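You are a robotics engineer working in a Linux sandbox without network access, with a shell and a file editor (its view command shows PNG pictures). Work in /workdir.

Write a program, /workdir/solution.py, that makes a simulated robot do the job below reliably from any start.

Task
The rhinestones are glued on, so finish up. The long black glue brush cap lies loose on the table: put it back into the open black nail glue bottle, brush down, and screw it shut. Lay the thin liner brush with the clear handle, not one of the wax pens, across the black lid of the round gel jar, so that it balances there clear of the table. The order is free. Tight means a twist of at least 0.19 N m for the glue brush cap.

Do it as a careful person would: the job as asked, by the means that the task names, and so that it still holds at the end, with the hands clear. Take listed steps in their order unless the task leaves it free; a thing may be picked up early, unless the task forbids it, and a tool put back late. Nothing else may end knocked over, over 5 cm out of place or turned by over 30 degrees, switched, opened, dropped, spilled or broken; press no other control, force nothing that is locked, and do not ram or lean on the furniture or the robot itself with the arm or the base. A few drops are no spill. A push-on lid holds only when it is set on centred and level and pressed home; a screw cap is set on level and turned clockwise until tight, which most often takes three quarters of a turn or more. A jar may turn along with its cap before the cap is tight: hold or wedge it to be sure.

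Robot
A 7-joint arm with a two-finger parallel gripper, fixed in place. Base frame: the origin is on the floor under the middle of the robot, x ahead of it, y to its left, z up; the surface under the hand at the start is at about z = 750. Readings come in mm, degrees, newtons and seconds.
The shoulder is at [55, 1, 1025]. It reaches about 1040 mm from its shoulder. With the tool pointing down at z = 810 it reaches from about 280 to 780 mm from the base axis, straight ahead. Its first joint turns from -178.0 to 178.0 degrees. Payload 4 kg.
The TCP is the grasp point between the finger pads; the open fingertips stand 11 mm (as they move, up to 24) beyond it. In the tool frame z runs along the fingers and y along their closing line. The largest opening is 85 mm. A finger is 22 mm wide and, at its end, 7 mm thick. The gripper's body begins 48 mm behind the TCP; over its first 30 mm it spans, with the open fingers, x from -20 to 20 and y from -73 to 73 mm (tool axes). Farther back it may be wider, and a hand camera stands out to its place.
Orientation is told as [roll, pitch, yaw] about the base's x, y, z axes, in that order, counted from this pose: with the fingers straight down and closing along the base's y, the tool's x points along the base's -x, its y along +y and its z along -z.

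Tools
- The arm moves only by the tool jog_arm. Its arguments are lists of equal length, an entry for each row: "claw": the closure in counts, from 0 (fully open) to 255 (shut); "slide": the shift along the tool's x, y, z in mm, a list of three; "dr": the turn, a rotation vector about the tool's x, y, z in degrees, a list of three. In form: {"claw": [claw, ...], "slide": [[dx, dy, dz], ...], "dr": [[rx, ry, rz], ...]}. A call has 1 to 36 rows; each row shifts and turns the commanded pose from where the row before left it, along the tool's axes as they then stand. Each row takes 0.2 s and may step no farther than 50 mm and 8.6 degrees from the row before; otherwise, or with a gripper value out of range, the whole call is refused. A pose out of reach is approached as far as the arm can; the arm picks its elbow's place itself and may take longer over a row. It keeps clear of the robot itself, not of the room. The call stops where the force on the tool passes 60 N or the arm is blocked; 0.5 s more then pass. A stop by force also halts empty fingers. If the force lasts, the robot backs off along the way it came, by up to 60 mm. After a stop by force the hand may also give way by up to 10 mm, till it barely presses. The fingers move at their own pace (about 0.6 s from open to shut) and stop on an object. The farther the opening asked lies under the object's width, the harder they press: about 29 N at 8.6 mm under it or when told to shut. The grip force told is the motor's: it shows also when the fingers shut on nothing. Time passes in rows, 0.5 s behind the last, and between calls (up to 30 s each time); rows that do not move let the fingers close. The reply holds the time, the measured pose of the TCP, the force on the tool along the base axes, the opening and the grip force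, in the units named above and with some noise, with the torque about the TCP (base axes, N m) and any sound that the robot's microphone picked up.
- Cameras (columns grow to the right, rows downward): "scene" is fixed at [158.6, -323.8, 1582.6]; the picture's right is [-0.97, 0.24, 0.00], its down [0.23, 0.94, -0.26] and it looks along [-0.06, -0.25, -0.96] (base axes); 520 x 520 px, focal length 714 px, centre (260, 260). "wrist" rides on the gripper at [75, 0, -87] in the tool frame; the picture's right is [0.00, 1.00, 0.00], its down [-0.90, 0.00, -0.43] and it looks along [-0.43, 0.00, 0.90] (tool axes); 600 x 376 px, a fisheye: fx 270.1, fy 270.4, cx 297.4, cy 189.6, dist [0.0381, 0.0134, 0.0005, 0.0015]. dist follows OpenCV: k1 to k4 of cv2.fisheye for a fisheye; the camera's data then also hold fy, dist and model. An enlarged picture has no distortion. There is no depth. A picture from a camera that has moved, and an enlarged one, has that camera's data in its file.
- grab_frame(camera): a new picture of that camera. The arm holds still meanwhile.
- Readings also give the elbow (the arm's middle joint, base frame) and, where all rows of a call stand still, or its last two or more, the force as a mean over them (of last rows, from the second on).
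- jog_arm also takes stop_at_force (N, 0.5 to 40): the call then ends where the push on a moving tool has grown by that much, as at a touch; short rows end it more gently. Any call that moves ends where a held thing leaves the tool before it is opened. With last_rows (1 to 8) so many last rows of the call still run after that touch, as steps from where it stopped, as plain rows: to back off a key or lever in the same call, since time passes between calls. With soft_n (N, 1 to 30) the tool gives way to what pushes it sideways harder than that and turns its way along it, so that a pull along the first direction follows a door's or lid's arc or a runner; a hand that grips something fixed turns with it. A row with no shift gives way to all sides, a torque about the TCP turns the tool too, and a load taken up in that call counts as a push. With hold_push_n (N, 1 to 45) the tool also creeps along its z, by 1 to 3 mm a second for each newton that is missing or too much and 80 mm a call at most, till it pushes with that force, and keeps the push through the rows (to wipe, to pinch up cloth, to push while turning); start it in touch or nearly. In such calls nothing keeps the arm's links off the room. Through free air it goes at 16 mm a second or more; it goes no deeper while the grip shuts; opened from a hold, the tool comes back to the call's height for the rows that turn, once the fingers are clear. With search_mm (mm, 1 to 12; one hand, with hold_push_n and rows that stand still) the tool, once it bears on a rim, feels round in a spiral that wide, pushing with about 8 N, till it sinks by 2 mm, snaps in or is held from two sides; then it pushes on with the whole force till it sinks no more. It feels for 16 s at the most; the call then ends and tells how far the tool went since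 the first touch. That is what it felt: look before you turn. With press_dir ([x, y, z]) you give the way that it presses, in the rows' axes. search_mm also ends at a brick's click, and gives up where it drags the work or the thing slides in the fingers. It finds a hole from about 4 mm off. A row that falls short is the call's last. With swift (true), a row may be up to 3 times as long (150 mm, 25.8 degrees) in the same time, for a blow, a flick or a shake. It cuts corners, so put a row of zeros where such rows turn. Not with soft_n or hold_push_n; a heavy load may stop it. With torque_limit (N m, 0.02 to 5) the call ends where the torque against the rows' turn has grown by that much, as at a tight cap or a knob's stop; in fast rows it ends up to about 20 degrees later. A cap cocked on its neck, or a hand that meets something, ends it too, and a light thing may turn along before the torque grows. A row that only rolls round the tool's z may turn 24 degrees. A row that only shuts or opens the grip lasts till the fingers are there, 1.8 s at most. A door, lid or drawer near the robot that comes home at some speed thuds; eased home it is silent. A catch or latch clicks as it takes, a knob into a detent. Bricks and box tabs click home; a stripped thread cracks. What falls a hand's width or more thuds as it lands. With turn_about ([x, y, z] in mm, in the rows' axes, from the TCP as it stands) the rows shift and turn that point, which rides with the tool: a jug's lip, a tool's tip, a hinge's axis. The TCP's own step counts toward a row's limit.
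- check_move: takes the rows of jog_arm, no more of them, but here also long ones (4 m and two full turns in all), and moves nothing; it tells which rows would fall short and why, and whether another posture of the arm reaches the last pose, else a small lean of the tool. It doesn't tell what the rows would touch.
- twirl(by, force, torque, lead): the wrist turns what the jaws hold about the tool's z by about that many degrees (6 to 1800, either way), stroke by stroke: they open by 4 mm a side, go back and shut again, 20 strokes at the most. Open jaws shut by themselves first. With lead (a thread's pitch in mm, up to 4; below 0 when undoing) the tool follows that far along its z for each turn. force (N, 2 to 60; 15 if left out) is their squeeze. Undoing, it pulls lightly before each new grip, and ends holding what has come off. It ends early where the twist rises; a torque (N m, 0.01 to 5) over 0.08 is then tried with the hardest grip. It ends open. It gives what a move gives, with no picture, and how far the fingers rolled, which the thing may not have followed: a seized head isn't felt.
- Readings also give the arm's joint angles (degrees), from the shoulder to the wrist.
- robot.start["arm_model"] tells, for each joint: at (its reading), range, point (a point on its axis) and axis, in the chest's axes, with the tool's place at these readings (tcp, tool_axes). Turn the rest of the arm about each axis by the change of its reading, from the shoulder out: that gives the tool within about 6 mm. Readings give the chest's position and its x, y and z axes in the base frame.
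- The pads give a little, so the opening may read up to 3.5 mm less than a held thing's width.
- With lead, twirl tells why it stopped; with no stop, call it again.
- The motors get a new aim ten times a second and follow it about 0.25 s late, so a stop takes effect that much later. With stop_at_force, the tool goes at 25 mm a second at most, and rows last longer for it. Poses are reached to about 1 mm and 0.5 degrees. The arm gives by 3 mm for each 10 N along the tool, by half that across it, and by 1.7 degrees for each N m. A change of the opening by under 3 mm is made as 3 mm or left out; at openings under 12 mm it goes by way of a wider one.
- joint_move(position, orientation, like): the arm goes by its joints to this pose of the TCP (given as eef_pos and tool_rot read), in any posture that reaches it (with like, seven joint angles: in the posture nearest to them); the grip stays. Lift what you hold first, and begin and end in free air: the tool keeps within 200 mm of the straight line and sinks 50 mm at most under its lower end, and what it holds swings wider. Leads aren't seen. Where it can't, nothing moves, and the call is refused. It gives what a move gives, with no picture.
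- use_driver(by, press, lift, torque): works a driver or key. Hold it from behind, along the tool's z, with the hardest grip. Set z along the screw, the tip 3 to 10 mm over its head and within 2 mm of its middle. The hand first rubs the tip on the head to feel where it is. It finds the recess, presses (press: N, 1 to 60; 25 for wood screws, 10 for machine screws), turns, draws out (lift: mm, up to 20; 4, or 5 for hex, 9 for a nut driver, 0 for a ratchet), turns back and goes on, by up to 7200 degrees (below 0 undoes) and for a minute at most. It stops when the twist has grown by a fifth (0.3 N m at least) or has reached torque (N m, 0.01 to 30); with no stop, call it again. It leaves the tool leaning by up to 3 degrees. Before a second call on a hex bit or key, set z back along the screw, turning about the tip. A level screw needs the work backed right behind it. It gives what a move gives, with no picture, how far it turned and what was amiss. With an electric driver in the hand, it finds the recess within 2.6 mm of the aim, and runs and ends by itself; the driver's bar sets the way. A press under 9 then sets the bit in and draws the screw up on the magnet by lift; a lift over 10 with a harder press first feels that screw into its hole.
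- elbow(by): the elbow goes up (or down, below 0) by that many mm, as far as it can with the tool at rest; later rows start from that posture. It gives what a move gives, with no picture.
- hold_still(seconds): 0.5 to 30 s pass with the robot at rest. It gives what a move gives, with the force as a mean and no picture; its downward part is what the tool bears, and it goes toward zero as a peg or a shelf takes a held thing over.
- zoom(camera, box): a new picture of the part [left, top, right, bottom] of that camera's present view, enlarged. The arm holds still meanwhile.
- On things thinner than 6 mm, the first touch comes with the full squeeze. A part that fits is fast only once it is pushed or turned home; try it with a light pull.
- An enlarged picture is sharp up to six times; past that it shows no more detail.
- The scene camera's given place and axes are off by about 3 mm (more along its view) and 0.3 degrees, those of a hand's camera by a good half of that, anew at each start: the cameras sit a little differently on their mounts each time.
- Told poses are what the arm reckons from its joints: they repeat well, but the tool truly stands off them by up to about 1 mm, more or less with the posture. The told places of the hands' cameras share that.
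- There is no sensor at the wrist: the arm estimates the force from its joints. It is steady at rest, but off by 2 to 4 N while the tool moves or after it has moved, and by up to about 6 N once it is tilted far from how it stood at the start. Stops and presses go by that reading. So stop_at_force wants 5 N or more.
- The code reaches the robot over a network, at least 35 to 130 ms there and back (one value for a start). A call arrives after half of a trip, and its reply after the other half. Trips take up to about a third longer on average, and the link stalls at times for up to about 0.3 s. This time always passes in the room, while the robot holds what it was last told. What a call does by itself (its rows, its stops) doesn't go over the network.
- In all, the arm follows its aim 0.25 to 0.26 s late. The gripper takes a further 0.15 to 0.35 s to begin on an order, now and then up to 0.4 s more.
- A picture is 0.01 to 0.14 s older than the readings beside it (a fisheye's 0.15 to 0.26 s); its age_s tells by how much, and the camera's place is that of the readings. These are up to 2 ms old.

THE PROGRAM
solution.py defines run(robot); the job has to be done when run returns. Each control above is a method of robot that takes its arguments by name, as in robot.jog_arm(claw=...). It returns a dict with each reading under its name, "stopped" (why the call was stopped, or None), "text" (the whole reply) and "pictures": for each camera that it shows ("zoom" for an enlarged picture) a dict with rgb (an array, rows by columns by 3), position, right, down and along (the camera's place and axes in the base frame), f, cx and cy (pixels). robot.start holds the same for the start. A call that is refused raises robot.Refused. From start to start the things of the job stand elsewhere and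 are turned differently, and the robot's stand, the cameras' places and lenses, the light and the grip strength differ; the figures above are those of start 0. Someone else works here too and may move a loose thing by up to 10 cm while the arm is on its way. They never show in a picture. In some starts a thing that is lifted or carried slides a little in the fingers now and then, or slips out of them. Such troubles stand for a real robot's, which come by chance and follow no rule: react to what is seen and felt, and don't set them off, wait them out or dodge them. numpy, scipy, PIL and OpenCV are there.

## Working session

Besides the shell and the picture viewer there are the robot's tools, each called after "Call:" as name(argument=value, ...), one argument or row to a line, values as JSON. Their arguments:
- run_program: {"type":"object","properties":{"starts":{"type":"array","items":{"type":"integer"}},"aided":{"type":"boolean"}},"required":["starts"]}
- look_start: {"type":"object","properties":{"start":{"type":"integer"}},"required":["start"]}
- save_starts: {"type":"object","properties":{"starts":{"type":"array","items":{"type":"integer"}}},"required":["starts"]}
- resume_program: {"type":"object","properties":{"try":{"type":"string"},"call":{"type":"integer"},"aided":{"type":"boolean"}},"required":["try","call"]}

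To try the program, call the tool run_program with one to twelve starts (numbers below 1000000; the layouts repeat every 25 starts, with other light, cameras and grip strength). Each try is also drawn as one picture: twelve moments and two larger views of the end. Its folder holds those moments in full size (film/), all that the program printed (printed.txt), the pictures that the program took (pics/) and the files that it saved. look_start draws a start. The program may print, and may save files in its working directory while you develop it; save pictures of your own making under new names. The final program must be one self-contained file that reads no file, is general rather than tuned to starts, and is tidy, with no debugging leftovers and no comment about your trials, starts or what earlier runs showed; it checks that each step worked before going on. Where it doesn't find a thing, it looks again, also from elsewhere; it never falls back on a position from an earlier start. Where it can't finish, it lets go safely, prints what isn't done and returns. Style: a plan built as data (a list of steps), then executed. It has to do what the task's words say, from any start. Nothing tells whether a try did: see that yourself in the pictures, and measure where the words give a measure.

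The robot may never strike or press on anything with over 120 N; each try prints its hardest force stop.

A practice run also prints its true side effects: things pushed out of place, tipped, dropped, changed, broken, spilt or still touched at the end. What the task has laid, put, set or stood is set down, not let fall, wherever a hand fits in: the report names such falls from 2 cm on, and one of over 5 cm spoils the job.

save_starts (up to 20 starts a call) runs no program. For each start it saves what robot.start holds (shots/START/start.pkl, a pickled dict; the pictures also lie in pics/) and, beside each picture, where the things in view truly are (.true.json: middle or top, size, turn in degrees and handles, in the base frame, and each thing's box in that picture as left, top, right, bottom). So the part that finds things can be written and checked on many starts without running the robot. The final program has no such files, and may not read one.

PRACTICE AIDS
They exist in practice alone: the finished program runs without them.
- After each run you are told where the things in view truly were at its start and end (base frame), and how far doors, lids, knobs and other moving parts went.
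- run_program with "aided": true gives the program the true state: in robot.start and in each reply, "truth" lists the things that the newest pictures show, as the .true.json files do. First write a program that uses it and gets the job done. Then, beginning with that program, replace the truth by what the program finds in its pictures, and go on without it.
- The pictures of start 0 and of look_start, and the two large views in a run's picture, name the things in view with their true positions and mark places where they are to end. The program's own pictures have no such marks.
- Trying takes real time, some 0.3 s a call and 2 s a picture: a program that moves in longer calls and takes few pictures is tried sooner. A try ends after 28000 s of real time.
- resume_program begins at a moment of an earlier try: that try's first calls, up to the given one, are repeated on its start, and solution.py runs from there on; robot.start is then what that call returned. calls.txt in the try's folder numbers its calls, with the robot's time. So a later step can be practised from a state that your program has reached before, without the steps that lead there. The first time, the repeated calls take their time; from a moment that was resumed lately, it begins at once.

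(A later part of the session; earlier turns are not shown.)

```bash
cd /workdir/dev; wc -l src/*; cat build.sh; cat src/a_head.py src/b_vision.py
```

```text
   99 src/a_head.py
  196 src/b_vision.py
   77 src/c_fit.py
   82 src/d_room.py
  214 src/e_arm.py
  118 src/f_find.py
  122 src/g_handle.py
  314 src/h_cap.py
   66 src/i_liner.py
   81 src/j_plan.py
 1369 total
#!/bin/bash
cd /workdir/dev
if [ "$1" = final ]; then cat src/*.py | grep -v '#D$' > ../solution.py; else cat src/*.py debug.py "$@" > ../solution.py; fi
python3 -m py_compile ../solution.py && wc -l ../solution.py
"""Screw the brush cap onto the nail glue bottle and lay the liner brush across the gel jar.

The job is the list PLAN near the end of this file. Lengths are in mm, angles in degrees.
"""
from collections import Counter, namedtuple
from functools import partial

import cv2
import numpy as np
from scipy import ndimage
from scipy.spatial.transform import Rotation

TABLE = 750.0
UP = np.array([0.0, 0.0, 1.0])

# The things of the job as turned shapes: (distance along the axis, radius).
BOTTLE = [(0, 12.15), (2, 12.95), (6, 12.8), (10, 11.5), (15, 10.05), (22, 9.45), (31, 10.3),
          (37, 11.1), (40, 11.3), (43, 8.9), (45.5, 6.3), (57, 6.2)]
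HANDLE = [(0, 7.0), (1.5, 7.6), (10, 7.3), (25, 7.1), (45, 7.25), (51, 7.7), (54.3, 8.9),
          (55.5, 8.7)]
BRUSH = [(55.5, 1.1), (76, 1.1), (84, 1.4), (91, 2.4), (95, 2.2)]
STICKER = [(0, 6.25), (0.01, 6.25)]
LINER = [(-77, 4.3), (31, 4.1), (32, 3.5), (70, 0.8)]
LINER_OVERHANGS = [(-77, 4.3), (-46, 4.3)], [(38, 3.1), (70, 0.8)]
LINER_CORE = [(-58, 2.2), (28, 2.2)]
JAR = [(0, 29), (30, 29), (32, 25.5), (45, 25.5)]
CAP_LENGTH = 95.0
CAP_RADIUS = 9.0
LINER_RADIUS = 4.5
LID_RING = 17.9         # radius of the ring printed on the jar's lid
LID = TABLE + 45        # heights: the jar's lid,
MOUTH = TABLE + 57      # the bottle's mouth,
LOOSE = TABLE + 108     # the cap's top when it is set on,
HOME = TABLE + 101      # and when it is screwed home
CAPPED = BOTTLE[:-1] + [(HOME - TABLE - s, r) for s, r in HANDLE[::-1]]

Sighting = namedtuple("Sighting", "at heading score")


class Setback(Exception):
    """A step did not work out."""


# ---------------------------------------------------------------- geometry

def unit(v):
    return np.asarray(v, float) / np.linalg.norm(v)


def level(angle):
    """The level unit vector with this bearing."""
    return np.array([np.cos(np.radians(angle)), np.sin(np.radians(angle)), 0.0])


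def bearing(v):
    return np.degrees(np.arctan2(v[1], v[0]))


def wrap(angle):
    return (np.asarray(angle) + 180) % 360 - 180


def turn(vector):
    return Rotation.from_rotvec(np.asarray(vector, float), degrees=True).as_matrix()


def turn_between(a, b):
    """The rotation vector, in the axes of orientation a, that leads to orientation b."""
    return Rotation.from_matrix(a.T @ b).as_rotvec(degrees=True)


def at_height(point, z):
    return np.array([point[0], point[1], z], float)


def tool_frame(along, side):
    """The tool's axes with the fingers along one direction and the camera toward another."""
    z = unit(along)
    y = unit(np.cross(z, side))
    return np.column_stack([np.cross(y, z), y, z])


def upright(angle):
    """Fingers straight down, with the camera toward this bearing."""
    return tool_frame(-UP, level(angle))


def circle(axis, count):
    """Unit vectors all around an axis."""
    side = unit(np.cross(axis, [0.36, 0.48, 0.8]))
    t = np.linspace(0, 2 * np.pi, count, endpoint=False)[:, None]
    return np.cos(t) * side + np.sin(t) * np.cross(axis, side)


def apart(a, b):
    """Level distance."""
    return np.hypot(a[0] - b[0], a[1] - b[1])


# ---------------------------------------------------------------- pictures

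def project(cam, points):
    d = np.asarray(points, float) - cam["position"]
    x, y, z = d @ cam["right"], d @ cam["down"], d @ cam["along"]
    if cam.get("model") == "fisheye":
        r = np.hypot(x, y) + 1e-9
        t = np.arctan2(r, z)
        scale = t * np.polyval([*cam["dist"][::-1], 1], t * t) / r
    else:
        scale = 1 / np.maximum(z, 1e-3)
    return np.stack([cam["cx"] + cam["f"] * scale * x,
                     cam["cy"] + cam.get("fy", cam["f"]) * scale * y], -1)


def rays(cam, pixels):
    """Directions through pixels of an undistorted picture, of unit length along its view."""
    xy = (np.asarray(pixels, float) - [cam["cx"], cam["cy"]]) / cam["f"]
    return cam["along"] + xy[..., :1] * cam["right"] + xy[..., 1:] * cam["down"]


def inside(cam, pixels):
    height, width = cam["rgb"].shape[:2]
    return ((pixels >= 0) & (pixels <= [width - 1, height - 1])).all(-1)


def sample(image, pixels):
    return cv2.remap(image, pixels.astype(np.float32), None, cv2.INTER_LINEAR,
                     borderMode=cv2.BORDER_REPLICATE)


def channels(rgb):
    """Brightness, redness and yellowness as logarithms: exposure and cast only shift them."""
    r, g, b = np.moveaxis(np.log(rgb.astype(np.float32) + 8), -1, 0)
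    return (r + g + b) / 3, r - g, g - b


def disc(radius):
    size = 2 * max(1, round(radius)) + 1
    return cv2.getStructuringElement(cv2.MORPH_ELLIPSE, (size, size))


def silhouette(cam, size, base, axis, profile):
    """The mask of a turned shape in a picture of this size."""
    around = circle(axis, 64)
    rings = [project(cam, base + s * axis + r * around) for s, r in profile]
    mask = np.zeros(size[:2], np.uint8)
    for pair in zip(rings, rings[1:]):
        hull = cv2.convexHull(np.round(np.clip(np.vstack(pair), -1e4, 1e4) * 16).astype(np.int32))
        cv2.fillConvexPoly(mask, hull, 1, shift=4)
    return mask


class Flat:
    """A picture laid onto a level plane, as if it were taken straight from above."""

    def __init__(self, cam, centre, half, step):
        self.centre, self.step, self.middle = centre, step, int(half / step)
        eye = cam["position"]
        self.cam = dict(position=eye, right=level(0), down=level(-90), along=-UP,
                        f=(eye[2] - centre[2]) / step,
                        cx=self.middle + (eye[0] - centre[0]) / step,
                        cy=self.middle - (eye[1] - centre[1]) / step)
        rows, columns = np.indices((2 * self.middle + 1,) * 2)
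        self.points = centre + step * np.stack(
            [columns - self.middle, self.middle - rows, 0 * rows], -1)
        pixels = project(cam, self.points)
        self.seen = inside(cam, pixels)
        blur = 0.4 * step * cam["f"] / np.linalg.norm(centre - eye)
        rgb = cv2.GaussianBlur(cam["rgb"].astype(np.float32), (0, 0), blur)
        self.light, self.red, self.yellow = channels(sample(rgb, pixels))
        self.black = cv2.morphologyEx(np.clip((self.around(self.light) - self.light - 0.3) / 0.6, 0, 1),
                                      cv2.MORPH_CLOSE, disc(1.5 / step))

    def around(self, channel):
        """The channel with all that is small taken out."""
        every = max(1, round(5 / self.step))
        coarse = ndimage.median_filter(channel[::every, ::every], 17, mode="mirror")
        return cv2.resize(coarse, channel.shape)

    def stencil(self, base, axis, profile):
        """The mask of a shape at the centre, four times finer and then reduced."""
        reach = min(self.middle, int(90 / self.step))
        fine = dict(self.cam, f=4 * self.cam["f"],
                    cx=4 * (self.cam["cx"] - self.middle + reach) + 1.5,
                    cy=4 * (self.cam["cy"] - self.middle + reach) + 1.5)
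        size = 2 * reach + 1
        mask = silhouette(fine, (4 * size,) * 2, base, axis, profile)
        return cv2.resize(mask.astype(np.float32), (size, size), interpolation=cv2.INTER_AREA)

    def match(self, channel, stencil, rim, faint):
        """Normalised correlation with a stencil and a rim around it; faint contrast counts less."""
        window = cv2.dilate((stencil > 0.2).astype(np.uint8), disc(rim / self.step))
        left, top, width, height = cv2.boundingRect(window)
        middle = len(window) // 2
        part = np.s_[min(top, middle):max(top + height, middle + 1),
                     min(left, middle):max(left + width, middle + 1)]
        anchor = (middle - part[1].start, middle - part[0].start)
        window = window[part].astype(np.float32) / window.sum()
        model = stencil[part] - (stencil[part] * window).sum()
        model /= np.sqrt((model ** 2 * window).sum())
        channel = channel - channel.mean()
        product, mean, square = (cv2.filter2D(image, -1, kernel, anchor=anchor) for image, kernel in
                                 ((channel, model * window), (channel, window), (channel ** 2, window)))
        return product / np.sqrt(np.maximum(square - mean ** 2, 0) + faint ** 2)


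def like_bottle(flat, _):
    return flat.match(flat.black, flat.stencil(at_height(flat.centre, TABLE), UP, BOTTLE), 4, 0.1)


def like_cap(flat, heading):
    top = flat.centre - 30 * heading
    handle = flat.match(flat.black, flat.stencil(top, heading, HANDLE), 4, 0.1)
    brush = flat.match(flat.light - 2 * flat.yellow, flat.stencil(top, heading, BRUSH), 2.5, 0.1)
    return np.maximum(handle, 0) * np.cbrt(np.maximum(brush, 0))


def like_sticker(flat, _):
    """A bright turquoise disc on the cap's black top."""
    return flat.match(0.1 * flat.light - flat.red, flat.stencil(flat.centre, UP, STICKER), 2, 0.05)


def like_liner(flat, heading):
    """Less yellow than the wood and, unlike the wax pens, with a dark core between bright edges."""
    shape = flat.match(-flat.yellow, flat.stencil(flat.centre, heading, LINER), 4, 0.02)
    core = flat.match(-flat.light, flat.stencil(flat.centre, heading, LINER_CORE), 1.6, 0.1)
    return shape * (0.6 + 0.4 * core)


def like_laid_liner(flat, heading):
    ends = [flat.match(-flat.yellow, flat.stencil(flat.centre, heading, part), 4, 0.02)
            for part in LINER_OVERHANGS]
    return np.sqrt(np.maximum(ends, 0).prod(0))


def like_jar(flat, _):
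    def patch(radius):
        return flat.stencil(flat.centre, UP, [(0, radius), (0.01, radius)])

    lid = flat.match(-flat.yellow, flat.stencil(at_height(flat.centre, TABLE), UP, JAR), 6, 0.02)
    width = max(0.4, flat.step / 2)
    ring = flat.match(flat.light, patch(LID_RING + width) - patch(LID_RING - width), 1.5, 0.03)
    return np.sqrt(np.maximum(lid, 0) * np.maximum(ring, 0))


# For each thing: its matcher, the height of its centre, its reach from there,
# the step in which its heading is searched, and the match that makes sure of it.
Kind = namedtuple("Kind", "match height size heading_step sure")
KINDS = {"bottle": Kind(like_bottle, TABLE + 30, 45, 360, 0.78),
         "cap": Kind(like_cap, TABLE + CAP_RADIUS, 72, 6, 0.55),
         "sticker": Kind(like_sticker, HOME, 10, 360, 0.7),
         "liner": Kind(like_liner, TABLE + LINER_RADIUS, 85, 4, 0.54),
         "laid liner": Kind(like_laid_liner, LID + LINER_RADIUS, 85, 4, 0.55),
         "jar": Kind(like_jar, LID, 45, 360, 0.42)}


def sightings(cam, name, near, span, step, headings=None, count=1):
    """The best matches for a thing within span of a point and level with it, best first."""
    kind = KINDS[name]
    flat = Flat(cam, near, span + kind.size, step)
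    best = np.full(flat.seen.shape, -1.0)
    angles = np.zeros(flat.seen.shape)
    for angle in np.arange(0, 360, kind.heading_step) if headings is None else headings:
        score = kind.match(flat, level(angle))
        angles[score > best] = angle
        best = np.maximum(best, score)
    best[~flat.seen | (np.abs(flat.points - flat.centre).max(-1) > span)] = -1
    found = []
    for _ in range(count):
        peak = np.unravel_index(best.argmax(), best.shape)
        found.append(Sighting(flat.points[peak], level(angles[peak]), best[peak]))
        best[np.linalg.norm(flat.points - flat.points[peak], axis=-1) < 0.6 * kind.size] = -1
    return found


def sharpen(cam, name, near, span, heading=None):
    """The best match within span of a point, to a fraction of a millimetre."""
    kind = KINDS[name]
    swing = np.arange(-(kind.heading_step % 360), kind.heading_step % 360 + 1)
    if heading is not None:
        headings = bearing(heading) + swing
    elif len(swing) > 1:
        headings = bearing(sightings(cam, name, near, span, 1.0)[0].heading) + np.append(swing, swing + 180)
    else:
        headings = swing
    rough = sightings(cam, name, near, span, 0.7, headings)[0]
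    return sightings(cam, name, rough.at, 4, min(0.4, kind.size / 100), bearing(rough.heading) + swing / 2)[0]


def recognise(cam, name, near, span, heading=None, ease=0.0):
    """The thing as a close picture shows it, or None; ease allows for fingers in the view."""
    seen = sharpen(cam, name, near, span, heading)
    return seen if seen.score >= KINDS[name].sure - ease else None
```

```bash
cd /workdir/dev; cat src/c_fit.py src/d_room.py
```

```text
def outline(cam, base, axis, profile, behind=None):
    """Pixels along a shape's outline, their outward normals and their points in space."""
    mask = silhouette(cam, cam["rgb"].shape, base, axis, profile)
    contours = cv2.findContours(mask, cv2.RETR_EXTERNAL, cv2.CHAIN_APPROX_NONE)[0]
    pixels = np.vstack([np.zeros((0, 2), int)] + [c[::3, 0] for c in contours])
    pixels = pixels[inside(cam, pixels - 4) & inside(cam, pixels + 4)]
    if behind:
        cover = cv2.dilate(silhouette(cam, mask.shape, base, axis, behind), disc(4))
        pixels = pixels[cover[pixels[:, 1], pixels[:, 0]] == 0]
    slopes = np.gradient(cv2.GaussianBlur(mask.astype(np.float32), (0, 0), 2.5))
    normals = -np.stack([s[pixels[:, 1], pixels[:, 0]] for s in slopes[::-1]], -1)
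    normals /= np.linalg.norm(normals, axis=1, keepdims=True) + 1e-9
    heights = np.linspace(profile[0][0], profile[-1][0], 40)
    centres = base + heights[:, None] * axis - cam["position"]
    ray = rays(cam, pixels)
    depth = (centres @ axis) / (ray @ axis)[:, None]
    miss = (np.linalg.norm(depth[..., None] * ray[:, None] - centres, axis=-1)
            - np.interp(heights, *zip(*profile)))
    depth = depth[np.arange(len(ray)), miss.argmin(1)]
    return pixels.astype(float), normals, cam["position"] + depth[:, None] * ray


def fit_outline(cams, parts, base, axis, shifts, tilts=(), reach=(3, 2, 1, 0.6, 0.4, 0.4)):
    """Move a shape until its outline lies on the edges in the pictures.

    parts lists (profile, +1 if darker than its surroundings else -1, profile that may hide it).
    The shape may shift along shifts and tilt about tilts. Also returns the share of the
    outline that found an edge.
    """
    lights = [cv2.GaussianBlur(np.sqrt(cam["rgb"].mean(-1, dtype=np.float32)), (0, 0), 1.2)
              for cam in cams]
    share = 0.0
    for width in reach:
        rows, gaps, weights = [], [], []
        for cam, light in zip(cams, lights):
            scale = cam["f"] / np.linalg.norm(base - cam["position"])
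            steps = np.arange(-np.ceil(width * scale) - 1, np.ceil(width * scale) + 1.1, 0.25)
            for profile, sign, behind in parts:
                pixels, normals, points = outline(cam, base, axis, profile, behind)
                if not len(pixels):
                    continue
                lines = sample(light, pixels[:, None] + steps[:, None] * normals[:, None])
                rise = sign * (lines[:, 8:] - lines[:, :-8]) / 2
                gaps.append(steps[4:-4][rise.argmax(1)] / scale)
                weights.append(np.clip(rise.max(1) / 0.3 - 0.3, 0, 1))
                moves = list(shifts) + [np.cross(t, points - base) / 50 for t in tilts]
                rows.append(np.stack([((project(cam, points + m) - pixels) * normals).sum(1)
                                      for m in moves], -1) / scale)
        if not rows:
            break
        rows, gaps, weights = np.vstack(rows), np.concatenate(gaps), np.concatenate(weights)
        move = np.zeros(rows.shape[1])
        for tolerance in width * np.geomspace(1, 0.25, 8):
            w = weights / (1 + ((gaps - rows @ move) / tolerance) ** 2) ** 2
            move = np.linalg.solve(rows.T * w @ rows + 0.02 * np.eye(len(move)), rows.T * w @ gaps)
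        share = np.mean((np.abs(gaps - rows @ move) < 0.25) & (weights > 0.3))
        base = base + move[:len(shifts)] @ np.array(shifts)
        for amount, tilt in zip(move[len(shifts):], tilts):
            axis = turn(tilt * np.degrees(amount / 50)) @ axis
    return base, axis, share


def rise_between(before, after, base):
    """How far a small thing that stood at base has risen from one picture to the next."""
    side = unit(np.cross(base - before["position"], UP))
    across, heights = np.meshgrid(np.arange(-16, 16.1, 0.3), np.arange(-14, 30, 0.3))
    face = base + across[..., None] * side + heights[..., None] * UP

    def edges(cam, rises):
        light = cv2.GaussianBlur(channels(cam["rgb"])[0], (0, 0), 1.5)
        return [np.gradient(sample(light, project(cam, face + rise * UP)), axis=0).ravel()
                for rise in rises]

    rises = np.arange(-4, 10, 0.5)
    return rises[np.corrcoef(edges(before, [0]) + edges(after, rises))[0, 1:].argmax()]


# ---------------------------------------------------------------- room to move

def hand_boxes(opening):
    """Fingers, links, body, camera and wrist in the tool's axes: x range, half width, z range."""
    pad = opening / 2
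    return np.array([(-11, 11, pad + 14, -15, 24), (-14, 14, pad + 24, -22, -15),
                     (-14, 14, pad + 34, -34, -22), (-14, 14, 58, -50, -34), (-14, 14, 67, -78, -50),
                     (-20, 20, 30, -85, -38), (-38, 38, 43, -135, -85), (-55, 0, 20, -124, -83),
                     (0, 98, 16, -118, -83), (-47, 78, 47, -175, -135), (-47, 47, 47, -360, -175)])


def bare_wood(cam):
    """The mask of the bench's bare top: the yellowest wide surface, without its darker mirror images."""
    light, _, yellow = channels(cv2.GaussianBlur(cam["rgb"], (0, 0), 0.7))
    wood = yellow > np.percentile(yellow[light > np.log(70)], 85) - 0.22
    wood &= light > np.median(light[wood]) - 0.9
    wood &= light > cv2.morphologyEx(light, cv2.MORPH_CLOSE, disc(10)) - 0.45
    return cv2.erode(wood.astype(np.float32), np.ones((2, 2)))


class Room:
    """What stands on the bench: all space through which no picture shows bare wood."""

    CELL = 3.0
    ARM_REST = 51       # the height taken for very wide things, whose outline does not tell it

    def __init__(self, cams, centre, half=480):
        steps = np.arange(-half, half, self.CELL)
        cells = np.stack(np.meshgrid(steps, steps, [0], indexing="ij"), -1)[:, :, 0]
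        cells += at_height(centre, TABLE)
        woods = [bare_wood(cam) for cam in cams]
        heights = np.arange(3, 84, 6)
        block = np.ones((*cells.shape[:2], len(heights)), bool)
        for layer, height in enumerate(heights):
            for cam, wood in zip(cams, woods):
                pixels = project(cam, cells + height * UP)
                block[inside(cam, pixels) & (sample(wood, pixels) > 0.5), layer:] = False
        bare = ndimage.binary_opening(~block[..., 0], iterations=4)
        self.edge = cv2.convexHull(cells[bare][:, :2].astype(np.float32))
        bench = np.zeros(bare.shape, np.uint8)
        cv2.fillConvexPoly(bench, cv2.convexHull(np.int32(np.argwhere(bare)[:, ::-1])), 1)
        block &= ndimage.binary_erosion(bench, iterations=2)[..., None]
        block = ndimage.binary_opening(block, np.ones((2, 2, 1)))
        labels = ndimage.label(ndimage.binary_opening(block[..., 0], disc(10)))[0]
        wide = (labels > 0) & (np.bincount(labels.ravel())[labels] * self.CELL ** 2 > 35000)
        block[..., heights > self.ARM_REST] &= ~ndimage.binary_dilation(wide, disc(6))[..., None]
        i, j, k = np.nonzero(block & ~ndimage.binary_erosion(block))
        self.points = cells[i, j] + heights[k, None] * UP

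    def remove(self, base, axis, profile, margin=7):
        """Forget what stands within a thing's footprint."""
        along = np.clip((self.points - base) @ axis, profile[0][0], profile[-1][0])
        off = self.points - base - along[:, None] * axis
        radius = np.interp(along, *zip(*profile)) if axis[2] == 0 else profile[1][1]
        self.points = self.points[np.hypot(off[:, 0], off[:, 1]) > radius + margin]

    def add(self, base, axis, profile):
        """Put in the surface of a thing whose place is known."""
        along = np.arange(profile[0][0], profile[-1][0] + 1, 2.5)
        rings = [base + s * axis + np.interp(s, *zip(*profile)) * circle(axis, 24) for s in along]
        self.points = np.vstack([self.points, *rings])

    def clearance(self, p, R, opening):
        """The distance from the hand in this pose to the nearest thing on the bench."""
        local = (self.points - p) @ R
        x, y, z = local[(np.abs(local - [25, 0, -168]) < [100, 95, 220]).all(1)].T[..., None]
        left, right, side, back, front = hand_boxes(opening).T
        gaps = np.maximum([np.maximum(left - x, x - right), np.abs(y) - side,
                           np.maximum(back - z, z - front)], 0)
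        return np.linalg.norm(gaps, axis=0).min(initial=25)

    def distance(self, spots, above=TABLE):
        """The level distance from some spots to the nearest thing that reaches above a height."""
        tall = self.points[(self.points[:, 2] > above)
                           & (np.abs(self.points - spots.mean(0))[:, :2].max(1) < 160)]
        return np.linalg.norm(tall[:, None, :2] - spots[:, :2], axis=-1).min(initial=80)

    def inland(self, point):
        """How far a point is from the bench's edge; below zero beyond it."""
        return cv2.pointPolygonTest(self.edge, (float(point[0]), float(point[1])), True)
```

```bash
cd /workdir/dev; cat src/e_arm.py src/f_find.py
```

```text
# ---------------------------------------------------------------- the arm

class Joints:
    """The arm's geometry, and its postures with the elbow up."""

    def __init__(self, start):
        model, chest = start["arm_model"], np.array(start["chest axes"])
        self.at, self.limits = np.array(model["at"]), np.array(model["range"])
        self.pivots = np.array(model["point"]) @ chest + start["chest position"]
        self.axes = np.array([unit(axis) for axis in np.array(model["axis"]) @ chest])
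        self.tcp = np.array(model["tcp"]) @ chest + start["chest position"]
        self.tool = (np.array(model["tool_axes"]) @ chest).T
        tcp, self.straight, pivots, axes = self.chain(np.zeros(7))
        self.shoulder = at_height(pivots[0], pivots[1][2])
        self.upper, self.fore, self.hand = np.diff([*pivots[1::2, 2], tcp[2]])
        self.signs = np.sign(axes.sum(1))

    def chain(self, q):
        """The tool's pose, and each joint's pivot and axis, at these angles."""
        R, shift, pivots, axes = np.eye(3), np.zeros(3), [], []
        for pivot, axis, Q in zip(self.pivots, self.axes, turn(self.axes * (q - self.at)[:, None])):
            pivots.append(R @ pivot + shift)
            axes.append(R @ axis)
            shift, R = shift + R @ (pivot - Q @ pivot), R @ Q
        return R @ self.tcp + shift, R @ self.tool, np.array(pivots), np.array(axes)

    def posture(self, p, R):
        """The joint angles for a pose, or None if it is out of reach."""
        wrist = p - self.hand * R[:, 2] - self.shoulder
        span = np.linalg.norm(wrist)
        if not self.upper - self.fore + 1 < span < self.upper + self.fore - 9:
            return None
        elbow = np.arccos((span ** 2 - self.upper ** 2 - self.fore ** 2) / (2 * self.upper * self.fore))
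        lift = np.arccos(wrist[2] / span) - np.arcsin(self.fore * np.sin(elbow) / span)
        forearm = turn(bearing(wrist) * UP) @ turn([0, np.degrees(lift + elbow), 0])
        N = forearm.T @ R @ self.straight.T
        first, bend, last = np.degrees([np.arctan2(N[1, 2], N[0, 2]), np.arccos(np.clip(N[2, 2], -1, 1)),
                                        np.arctan2(N[2, 1], -N[2, 0])])
        options = [wrap(self.signs * [bearing(wrist), np.degrees(lift), 0, np.degrees(elbow), *angles])
                   for angles in ((first, bend, last), (first + 180, -bend, last + 180))]
        q = min(options, key=lambda q: abs(q[4]) + 0.3 * abs(q[6]))
        return q if self.leeway(q) > 4 and abs(q[6]) < 152 else None

    def nudge(self, q, aim):
        """These angles with shoulder and elbow turned so that the TCP comes closer to a point."""
        tcp, _, pivots, axes = self.chain(q)
        rates = np.radians(np.cross(axes, tcp - pivots)) * np.array([1, 1, 0, 1, 0, 0, 0])[:, None]
        q = q + np.linalg.solve(rates @ rates.T + np.eye(7), rates @ (aim - tcp))
        return np.clip(q, self.limits[:, 0] + [5, 5, 0, 16, 0, 0, 0], self.limits[:, 1] - 4)

    def leeway(self, q):
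        """How far the nearest joint is from its limit."""
        return np.minimum(q - self.limits[:, 0], self.limits[:, 1] - q).min()

    def outward(self, point):
        return bearing(point - self.shoulder)

    def lean(self, point, angle):
        """The rotation that tips hanging fingers away from the robot, which extends the reach."""
        return turn(angle * np.cross(level(self.outward(point)), UP))


class Arm:
    """The robot's controls in terms of poses (p, R) in the base frame."""

    STILL = (np.zeros(3), np.zeros(3))
    DOWNWARD = np.diag([-1.0, 1.0, -1.0])
    GIVE = 0.68         # mm that the aim has to lie deeper for each newton of push

    def __init__(self, robot):
        self.robot, self.joints = robot, Joints(robot.start)
        self.note(robot.start)
        self.opening = self.gap
        self.load = []      # the ends of the thing in the hand, in the tool's axes
        self.lens = robot.start["pictures"]["wrist"]
        self.eye = (self.lens["position"] - self.p) @ self.R
        self.view = {key: self.lens[key] @ self.R for key in ("right", "down", "along")}

    def note(self, reply):
        self.p, self.q = np.array(reply["eef_pos"], float), np.array(reply["joint angles"], float)
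        self.R = Rotation.from_euler("xyz", reply["tool_rot"], degrees=True).as_matrix() @ self.DOWNWARD
        self.gap, self.push = reply["finger_gap"], reply["contact_force"][2]

    def heed(self, reply):
        """Take in the reply to a move; tells whether the move was cut short."""
        self.note(reply)
        if self.load and self.gap < LINER_RADIUS:
            self.load = []
            raise Setback("it slipped out of the fingers")
        return bool(reply["stopped"])

    def jog(self, rows, **limits):
        """Run rows of (shift, turn) in the tool's axes; tells whether they were cut short."""
        claw = int(np.clip(round(255 - 3 * self.opening), 0, 255))
        for first in range(0, len(rows), 36):
            shifts, turns = np.array(rows[first:first + 36]).transpose(1, 0, 2).tolist()
            if self.heed(self.robot.jog_arm(claw=[claw] * len(shifts), slide=shifts, dr=turns, **limits)):
                return True
        return False

    def follow(self, poses, **limits):
        before = [(self.p, self.R)] + poses
        rows = [((p - p0) @ R0, turn_between(R0, R)) for (p0, R0), (p, R) in zip(before, poses)]
        return self.jog(rows + [self.STILL], **limits)

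    def line(self, p, R=None, step=25, **limits):
        """Move straight; tells whether something stopped the move."""
        spin = turn_between(self.R, self.R if R is None else R)
        count = int(max(np.linalg.norm(p - self.p) / step, np.linalg.norm(spin) / 6)) + 1
        return self.follow([(self.p + (p - self.p) * t, self.R @ turn(spin * t))
                            for t in np.arange(1, count + 1) / count], **limits)

    def go(self, p, R=None, **limits):
        """Move straight through free air, to the nearest place on the arm's 1 mm raster."""
        stopped = self.line(p, R, **limits)
        if not stopped and np.abs(p - self.p)[:2].max() > 0.6:
            stopped = self.line(self.p + np.round(p - self.p), **limits)
        if stopped:
            raise Setback("the hand met something")
        if np.linalg.norm(p - self.p) > 4:
            raise Setback("the arm did not get there")

    def lowest(self, p, R):
        """The height of the lowest point of the hand and its load."""
        corners = [(x, y, z) for left, right, side, back, front in hand_boxes(self.opening)
                   for x in (left, right) for y in (-side, side) for z in (back, front)]
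        return p[2] + (np.array(corners + self.load) @ R[2]).min()

    def path(self, p, R):
        """Poses and angles along a straight way on which the joints turn evenly and nothing sinks."""
        goal = self.joints.posture(p, R)
        if goal is None:
            raise Setback("out of reach")
        floor = min(self.lowest(self.p, self.R), self.lowest(p, R))
        count = int(np.max(np.abs(goal - self.q) / [35, 22, 22, 22, 22, 22, 200])) + 1
        marks = []
        for t in np.arange(1, count) / count:
            q, aim = self.q + t * (goal - self.q), self.p + t * (p - self.p)
            for _ in range(12):
                at, axes = self.joints.chain(q)[:2]
                q = self.joints.nudge(q, at_height(aim, max(aim[2], at[2] + floor + 5 - self.lowest(at, axes))))
            marks.append((*self.joints.chain(q)[:2], q))
        return marks + [(p, R, goal)]

    def travel(self, p, R):
        """Move between two poses that are clear above the bench's things."""
        for at, axes, q in self.path(p, R):
            angles = Rotation.from_matrix(axes @ self.DOWNWARD).as_euler("xyz", degrees=True)
            if self.heed(self.robot.joint_move(position=at.tolist(), orientation=angles.tolist(),
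                                               like=q.tolist())):
                raise Setback("the hand met something")
        self.jog([self.STILL])

    def above(self, p, R, z):
        """The pose at height z over another, leaning outward as little as the reach demands."""
        for angle in range(0, 45, 3):
            pose = at_height(p, z), self.joints.lean(p, angle) @ R
            if self.joints.posture(*pose) is not None:
                return pose
        return None

    def roll(self, angle, step=10, **limits):
        """Turn about the fingers' axis, clockwise as seen from the wrist."""
        count = int(np.ceil(abs(angle) / step))
        return self.jog([(np.zeros(3), UP * angle / count)] * count + [self.STILL], **limits)

    def grip(self, opening):
        if opening:
            self.load = []
        self.opening = opening
        self.jog([self.STILL])

    def touch(self, z):
        """Sink to a height at the most; tells whether the hand or its load touched down."""
        return self.line(at_height(self.p, z), step=2, stop_at_force=6)

    def held(self, share):
        """The point at this share of the way between the ends of the thing in the hand."""
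        return self.p + self.R @ (self.load[0] + share * (self.load[1] - self.load[0]))

    def press(self, axis, R, push, depth=40):
        """Bring the push's reading to a value, on a vertical axis and aiming this deep at the most."""
        for _ in range(14):
            sink = min(depth, self.GIVE * np.clip(push - self.push, -20, 8))
            depth -= sink
            if self.line(at_height(axis, self.p[2] - sink), R, step=4):
                raise Setback("the push grew too hard")
            if abs(push - self.push) < 1.5 or depth < 0.5:
                return

    def picture(self, point=None, size=None):
        """A wrist picture: the whole view, or enlarged to what lies within size of a point."""
        position = self.p + self.R @ self.eye
        if point is None:
            reply = self.robot.grab_frame(camera="wrist")
            return dict(reply["pictures"]["wrist"], position=position, tool=self.R)
        cam = dict(self.lens, position=position, **{k: self.R @ v for k, v in self.view.items()})
        limits = np.array(cam["rgb"].shape[1::-1])
        half = int(min(cam["f"] * size / np.linalg.norm(point - position), limits[1] / 2))
        u, v = np.clip(project(cam, point), half, limits - half).astype(int).tolist()
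        reply = self.robot.zoom(camera="wrist", box=[u - half, v - half, u + half, v + half])
        return dict(reply["pictures"]["zoom"], position=position)

    def look(self, point, angle, size, place):
        """A close picture with the camera toward a bearing and the point at a place in the tool's axes."""
        for lean in range(0, 45, 3):
            R = self.joints.lean(point, lean) @ upright(angle)
            p = at_height(point - R @ place, point[2] + place[2])
            if self.joints.posture(p, R) is not None:
                self.travel(p, R)
                return self.picture(point, size)
        raise Setback("out of reach")


# ---------------------------------------------------------------- finding the things

HOVER = TABLE + 148     # the hand travels at this height or above

# For a close look: how much to show around the thing, and its place in the tool's axes.
CLOSE_LOOKS = {"bottle": (50, (0, 0, 125)), "cap": (85, (30, 0, 145)), "sticker": (35, (0, 0, 55)),
               "jar": (55, (50, 0, 120)), "liner": (110, (30, 0, 160)), "laid liner": (110, (30, 0, 140))}


class Job:
    """The arm, and what is known about the bench."""

    def __init__(self, robot):
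        self.robot, self.arm = robot, Arm(robot)
        self.joints = self.arm.joints
        self.setbacks = 0   # each one changes the places from which the hand looks
        self.centre = self.room = None
        self.views = []
        self.seen = {}
        self.rest = None    # the pose in which the thing in the hand was taken

    def scene(self):
        return self.robot.grab_frame(camera="scene")["pictures"]["scene"]


def work_centre(job):
    """A point amid the things: in front of the jar, else where the scene camera looks."""
    cam, shoulder = job.scene(), job.joints.shoulder
    aim = cam["position"] + cam["along"] * (LID - cam["position"][2]) / cam["along"][2]
    jar = sightings(cam, "jar", aim, 400, 1.5)[0]
    toward = jar.at if jar.score > 0.4 else aim
    return shoulder + np.clip(apart(toward, shoulder) - 60, 500, 620) * level(job.joints.outward(toward))


def survey(job):
    """Take wide pictures from three places and map what stands where."""
    if job.centre is None:
        job.centre = work_centre(job)
    radius, outward = apart(job.centre, job.joints.shoulder), job.joints.outward(job.centre)
    if not job.arm.load:
        job.arm.grip(85)
    job.views = []
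    for swing, back in ((-22, 20), (22, 20), (0, 50)):
        angle = outward + swing + (4, 8, -4)[job.setbacks % 3]
        spot = job.joints.shoulder + (radius - back) * level(angle)
        job.arm.travel(at_height(spot, TABLE + 290), upright(angle))
        job.views.insert(0, job.arm.picture())
    job.room = Room(job.views, job.centre)


def candidates(job, name):
    """Likely places of a thing, from one overview after another."""
    tried = []
    for cam in job.views + [None]:
        cam = cam or job.scene()
        found = sightings(cam, name, at_height(job.centre, KINDS[name].height), 330, 1.5, count=5)
        found = [sightings(cam, name, s.at, 6, 1.0, [bearing(s.heading)])[0] for s in found]
        for rough in sorted(found, key=lambda s: -s.score)[:2]:
            if (rough.score > 0.33 and job.room.inland(rough.at) > -15
                    and all(apart(rough.at, other) > 20 for other in tried)):
                tried.append(rough.at)
                yield rough


def camera_side(job, thing):
    """The bearing along a lying thing that the wrist takes most easily."""
    outward = level(job.joints.outward(thing.at))
    return bearing(thing.heading if thing.heading @ outward > 0 else -thing.heading)


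def inspect(job, name, rough):
    """Look at a likely place from close by, and once more if the thing is off the middle."""
    size, place = CLOSE_LOOKS[name]
    for _ in range(2):
        lying = KINDS[name].heading_step < 360
        angle = camera_side(job, rough) if lying else job.joints.outward(rough.at)
        cam = job.arm.look(rough.at, angle + (0, 40, -40)[job.setbacks % 3], size, place)
        seen = recognise(cam, name, rough.at, 32)
        if not seen or apart(seen.at, rough.at) < 12:
            break
        rough = seen
    return seen


def find(job, name):
    for rough in candidates(job, name):
        seen = inspect(job, name, rough)
        if seen:
            job.seen[name] = seen
            return
    raise Setback(f"no {name} in sight")


def gauge_bottle(job):
    """Two looks from opposite sides fix the bottle's place and the camera's place on the hand."""
    arm, bottle = job.arm, job.seen["bottle"]
    rows, spots = [], []
    for side in (90, -90):
        cam = arm.look(bottle.at, job.joints.outward(bottle.at) + side, *CLOSE_LOOKS["bottle"])
        seen = recognise(cam, "bottle", bottle.at, 12)
        if not seen:
            raise Setback("the bottle is no longer there")
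        base = fit_outline([cam], [(BOTTLE, 1, None)], at_height(seen.at, TABLE), UP, np.eye(3))[0]
        rows.append(np.hstack([np.eye(3)[:, :2], -arm.R]))
        spots.append(base - TABLE * UP)
    x, y, *error = np.linalg.lstsq(np.vstack(rows), np.concatenate(spots), rcond=None)[0]
    if np.linalg.norm(error) > 7:
        raise Setback("the two looks at the bottle disagree")
    arm.eye = arm.eye + error
    if np.linalg.norm(error) > 1.5:
        job.views = [dict(cam, position=cam["position"] + cam["tool"] @ error) for cam in job.views]
        job.room = Room(job.views, job.centre)
    job.seen["bottle"] = bottle._replace(at=np.array([x, y, bottle.at[2]]))
    job.room.remove(np.array([x, y, TABLE]), UP, BOTTLE)
    job.room.add(np.array([x, y, TABLE]), UP, BOTTLE)
    DBG(job, 'bottle', x, y, error)  #D
```

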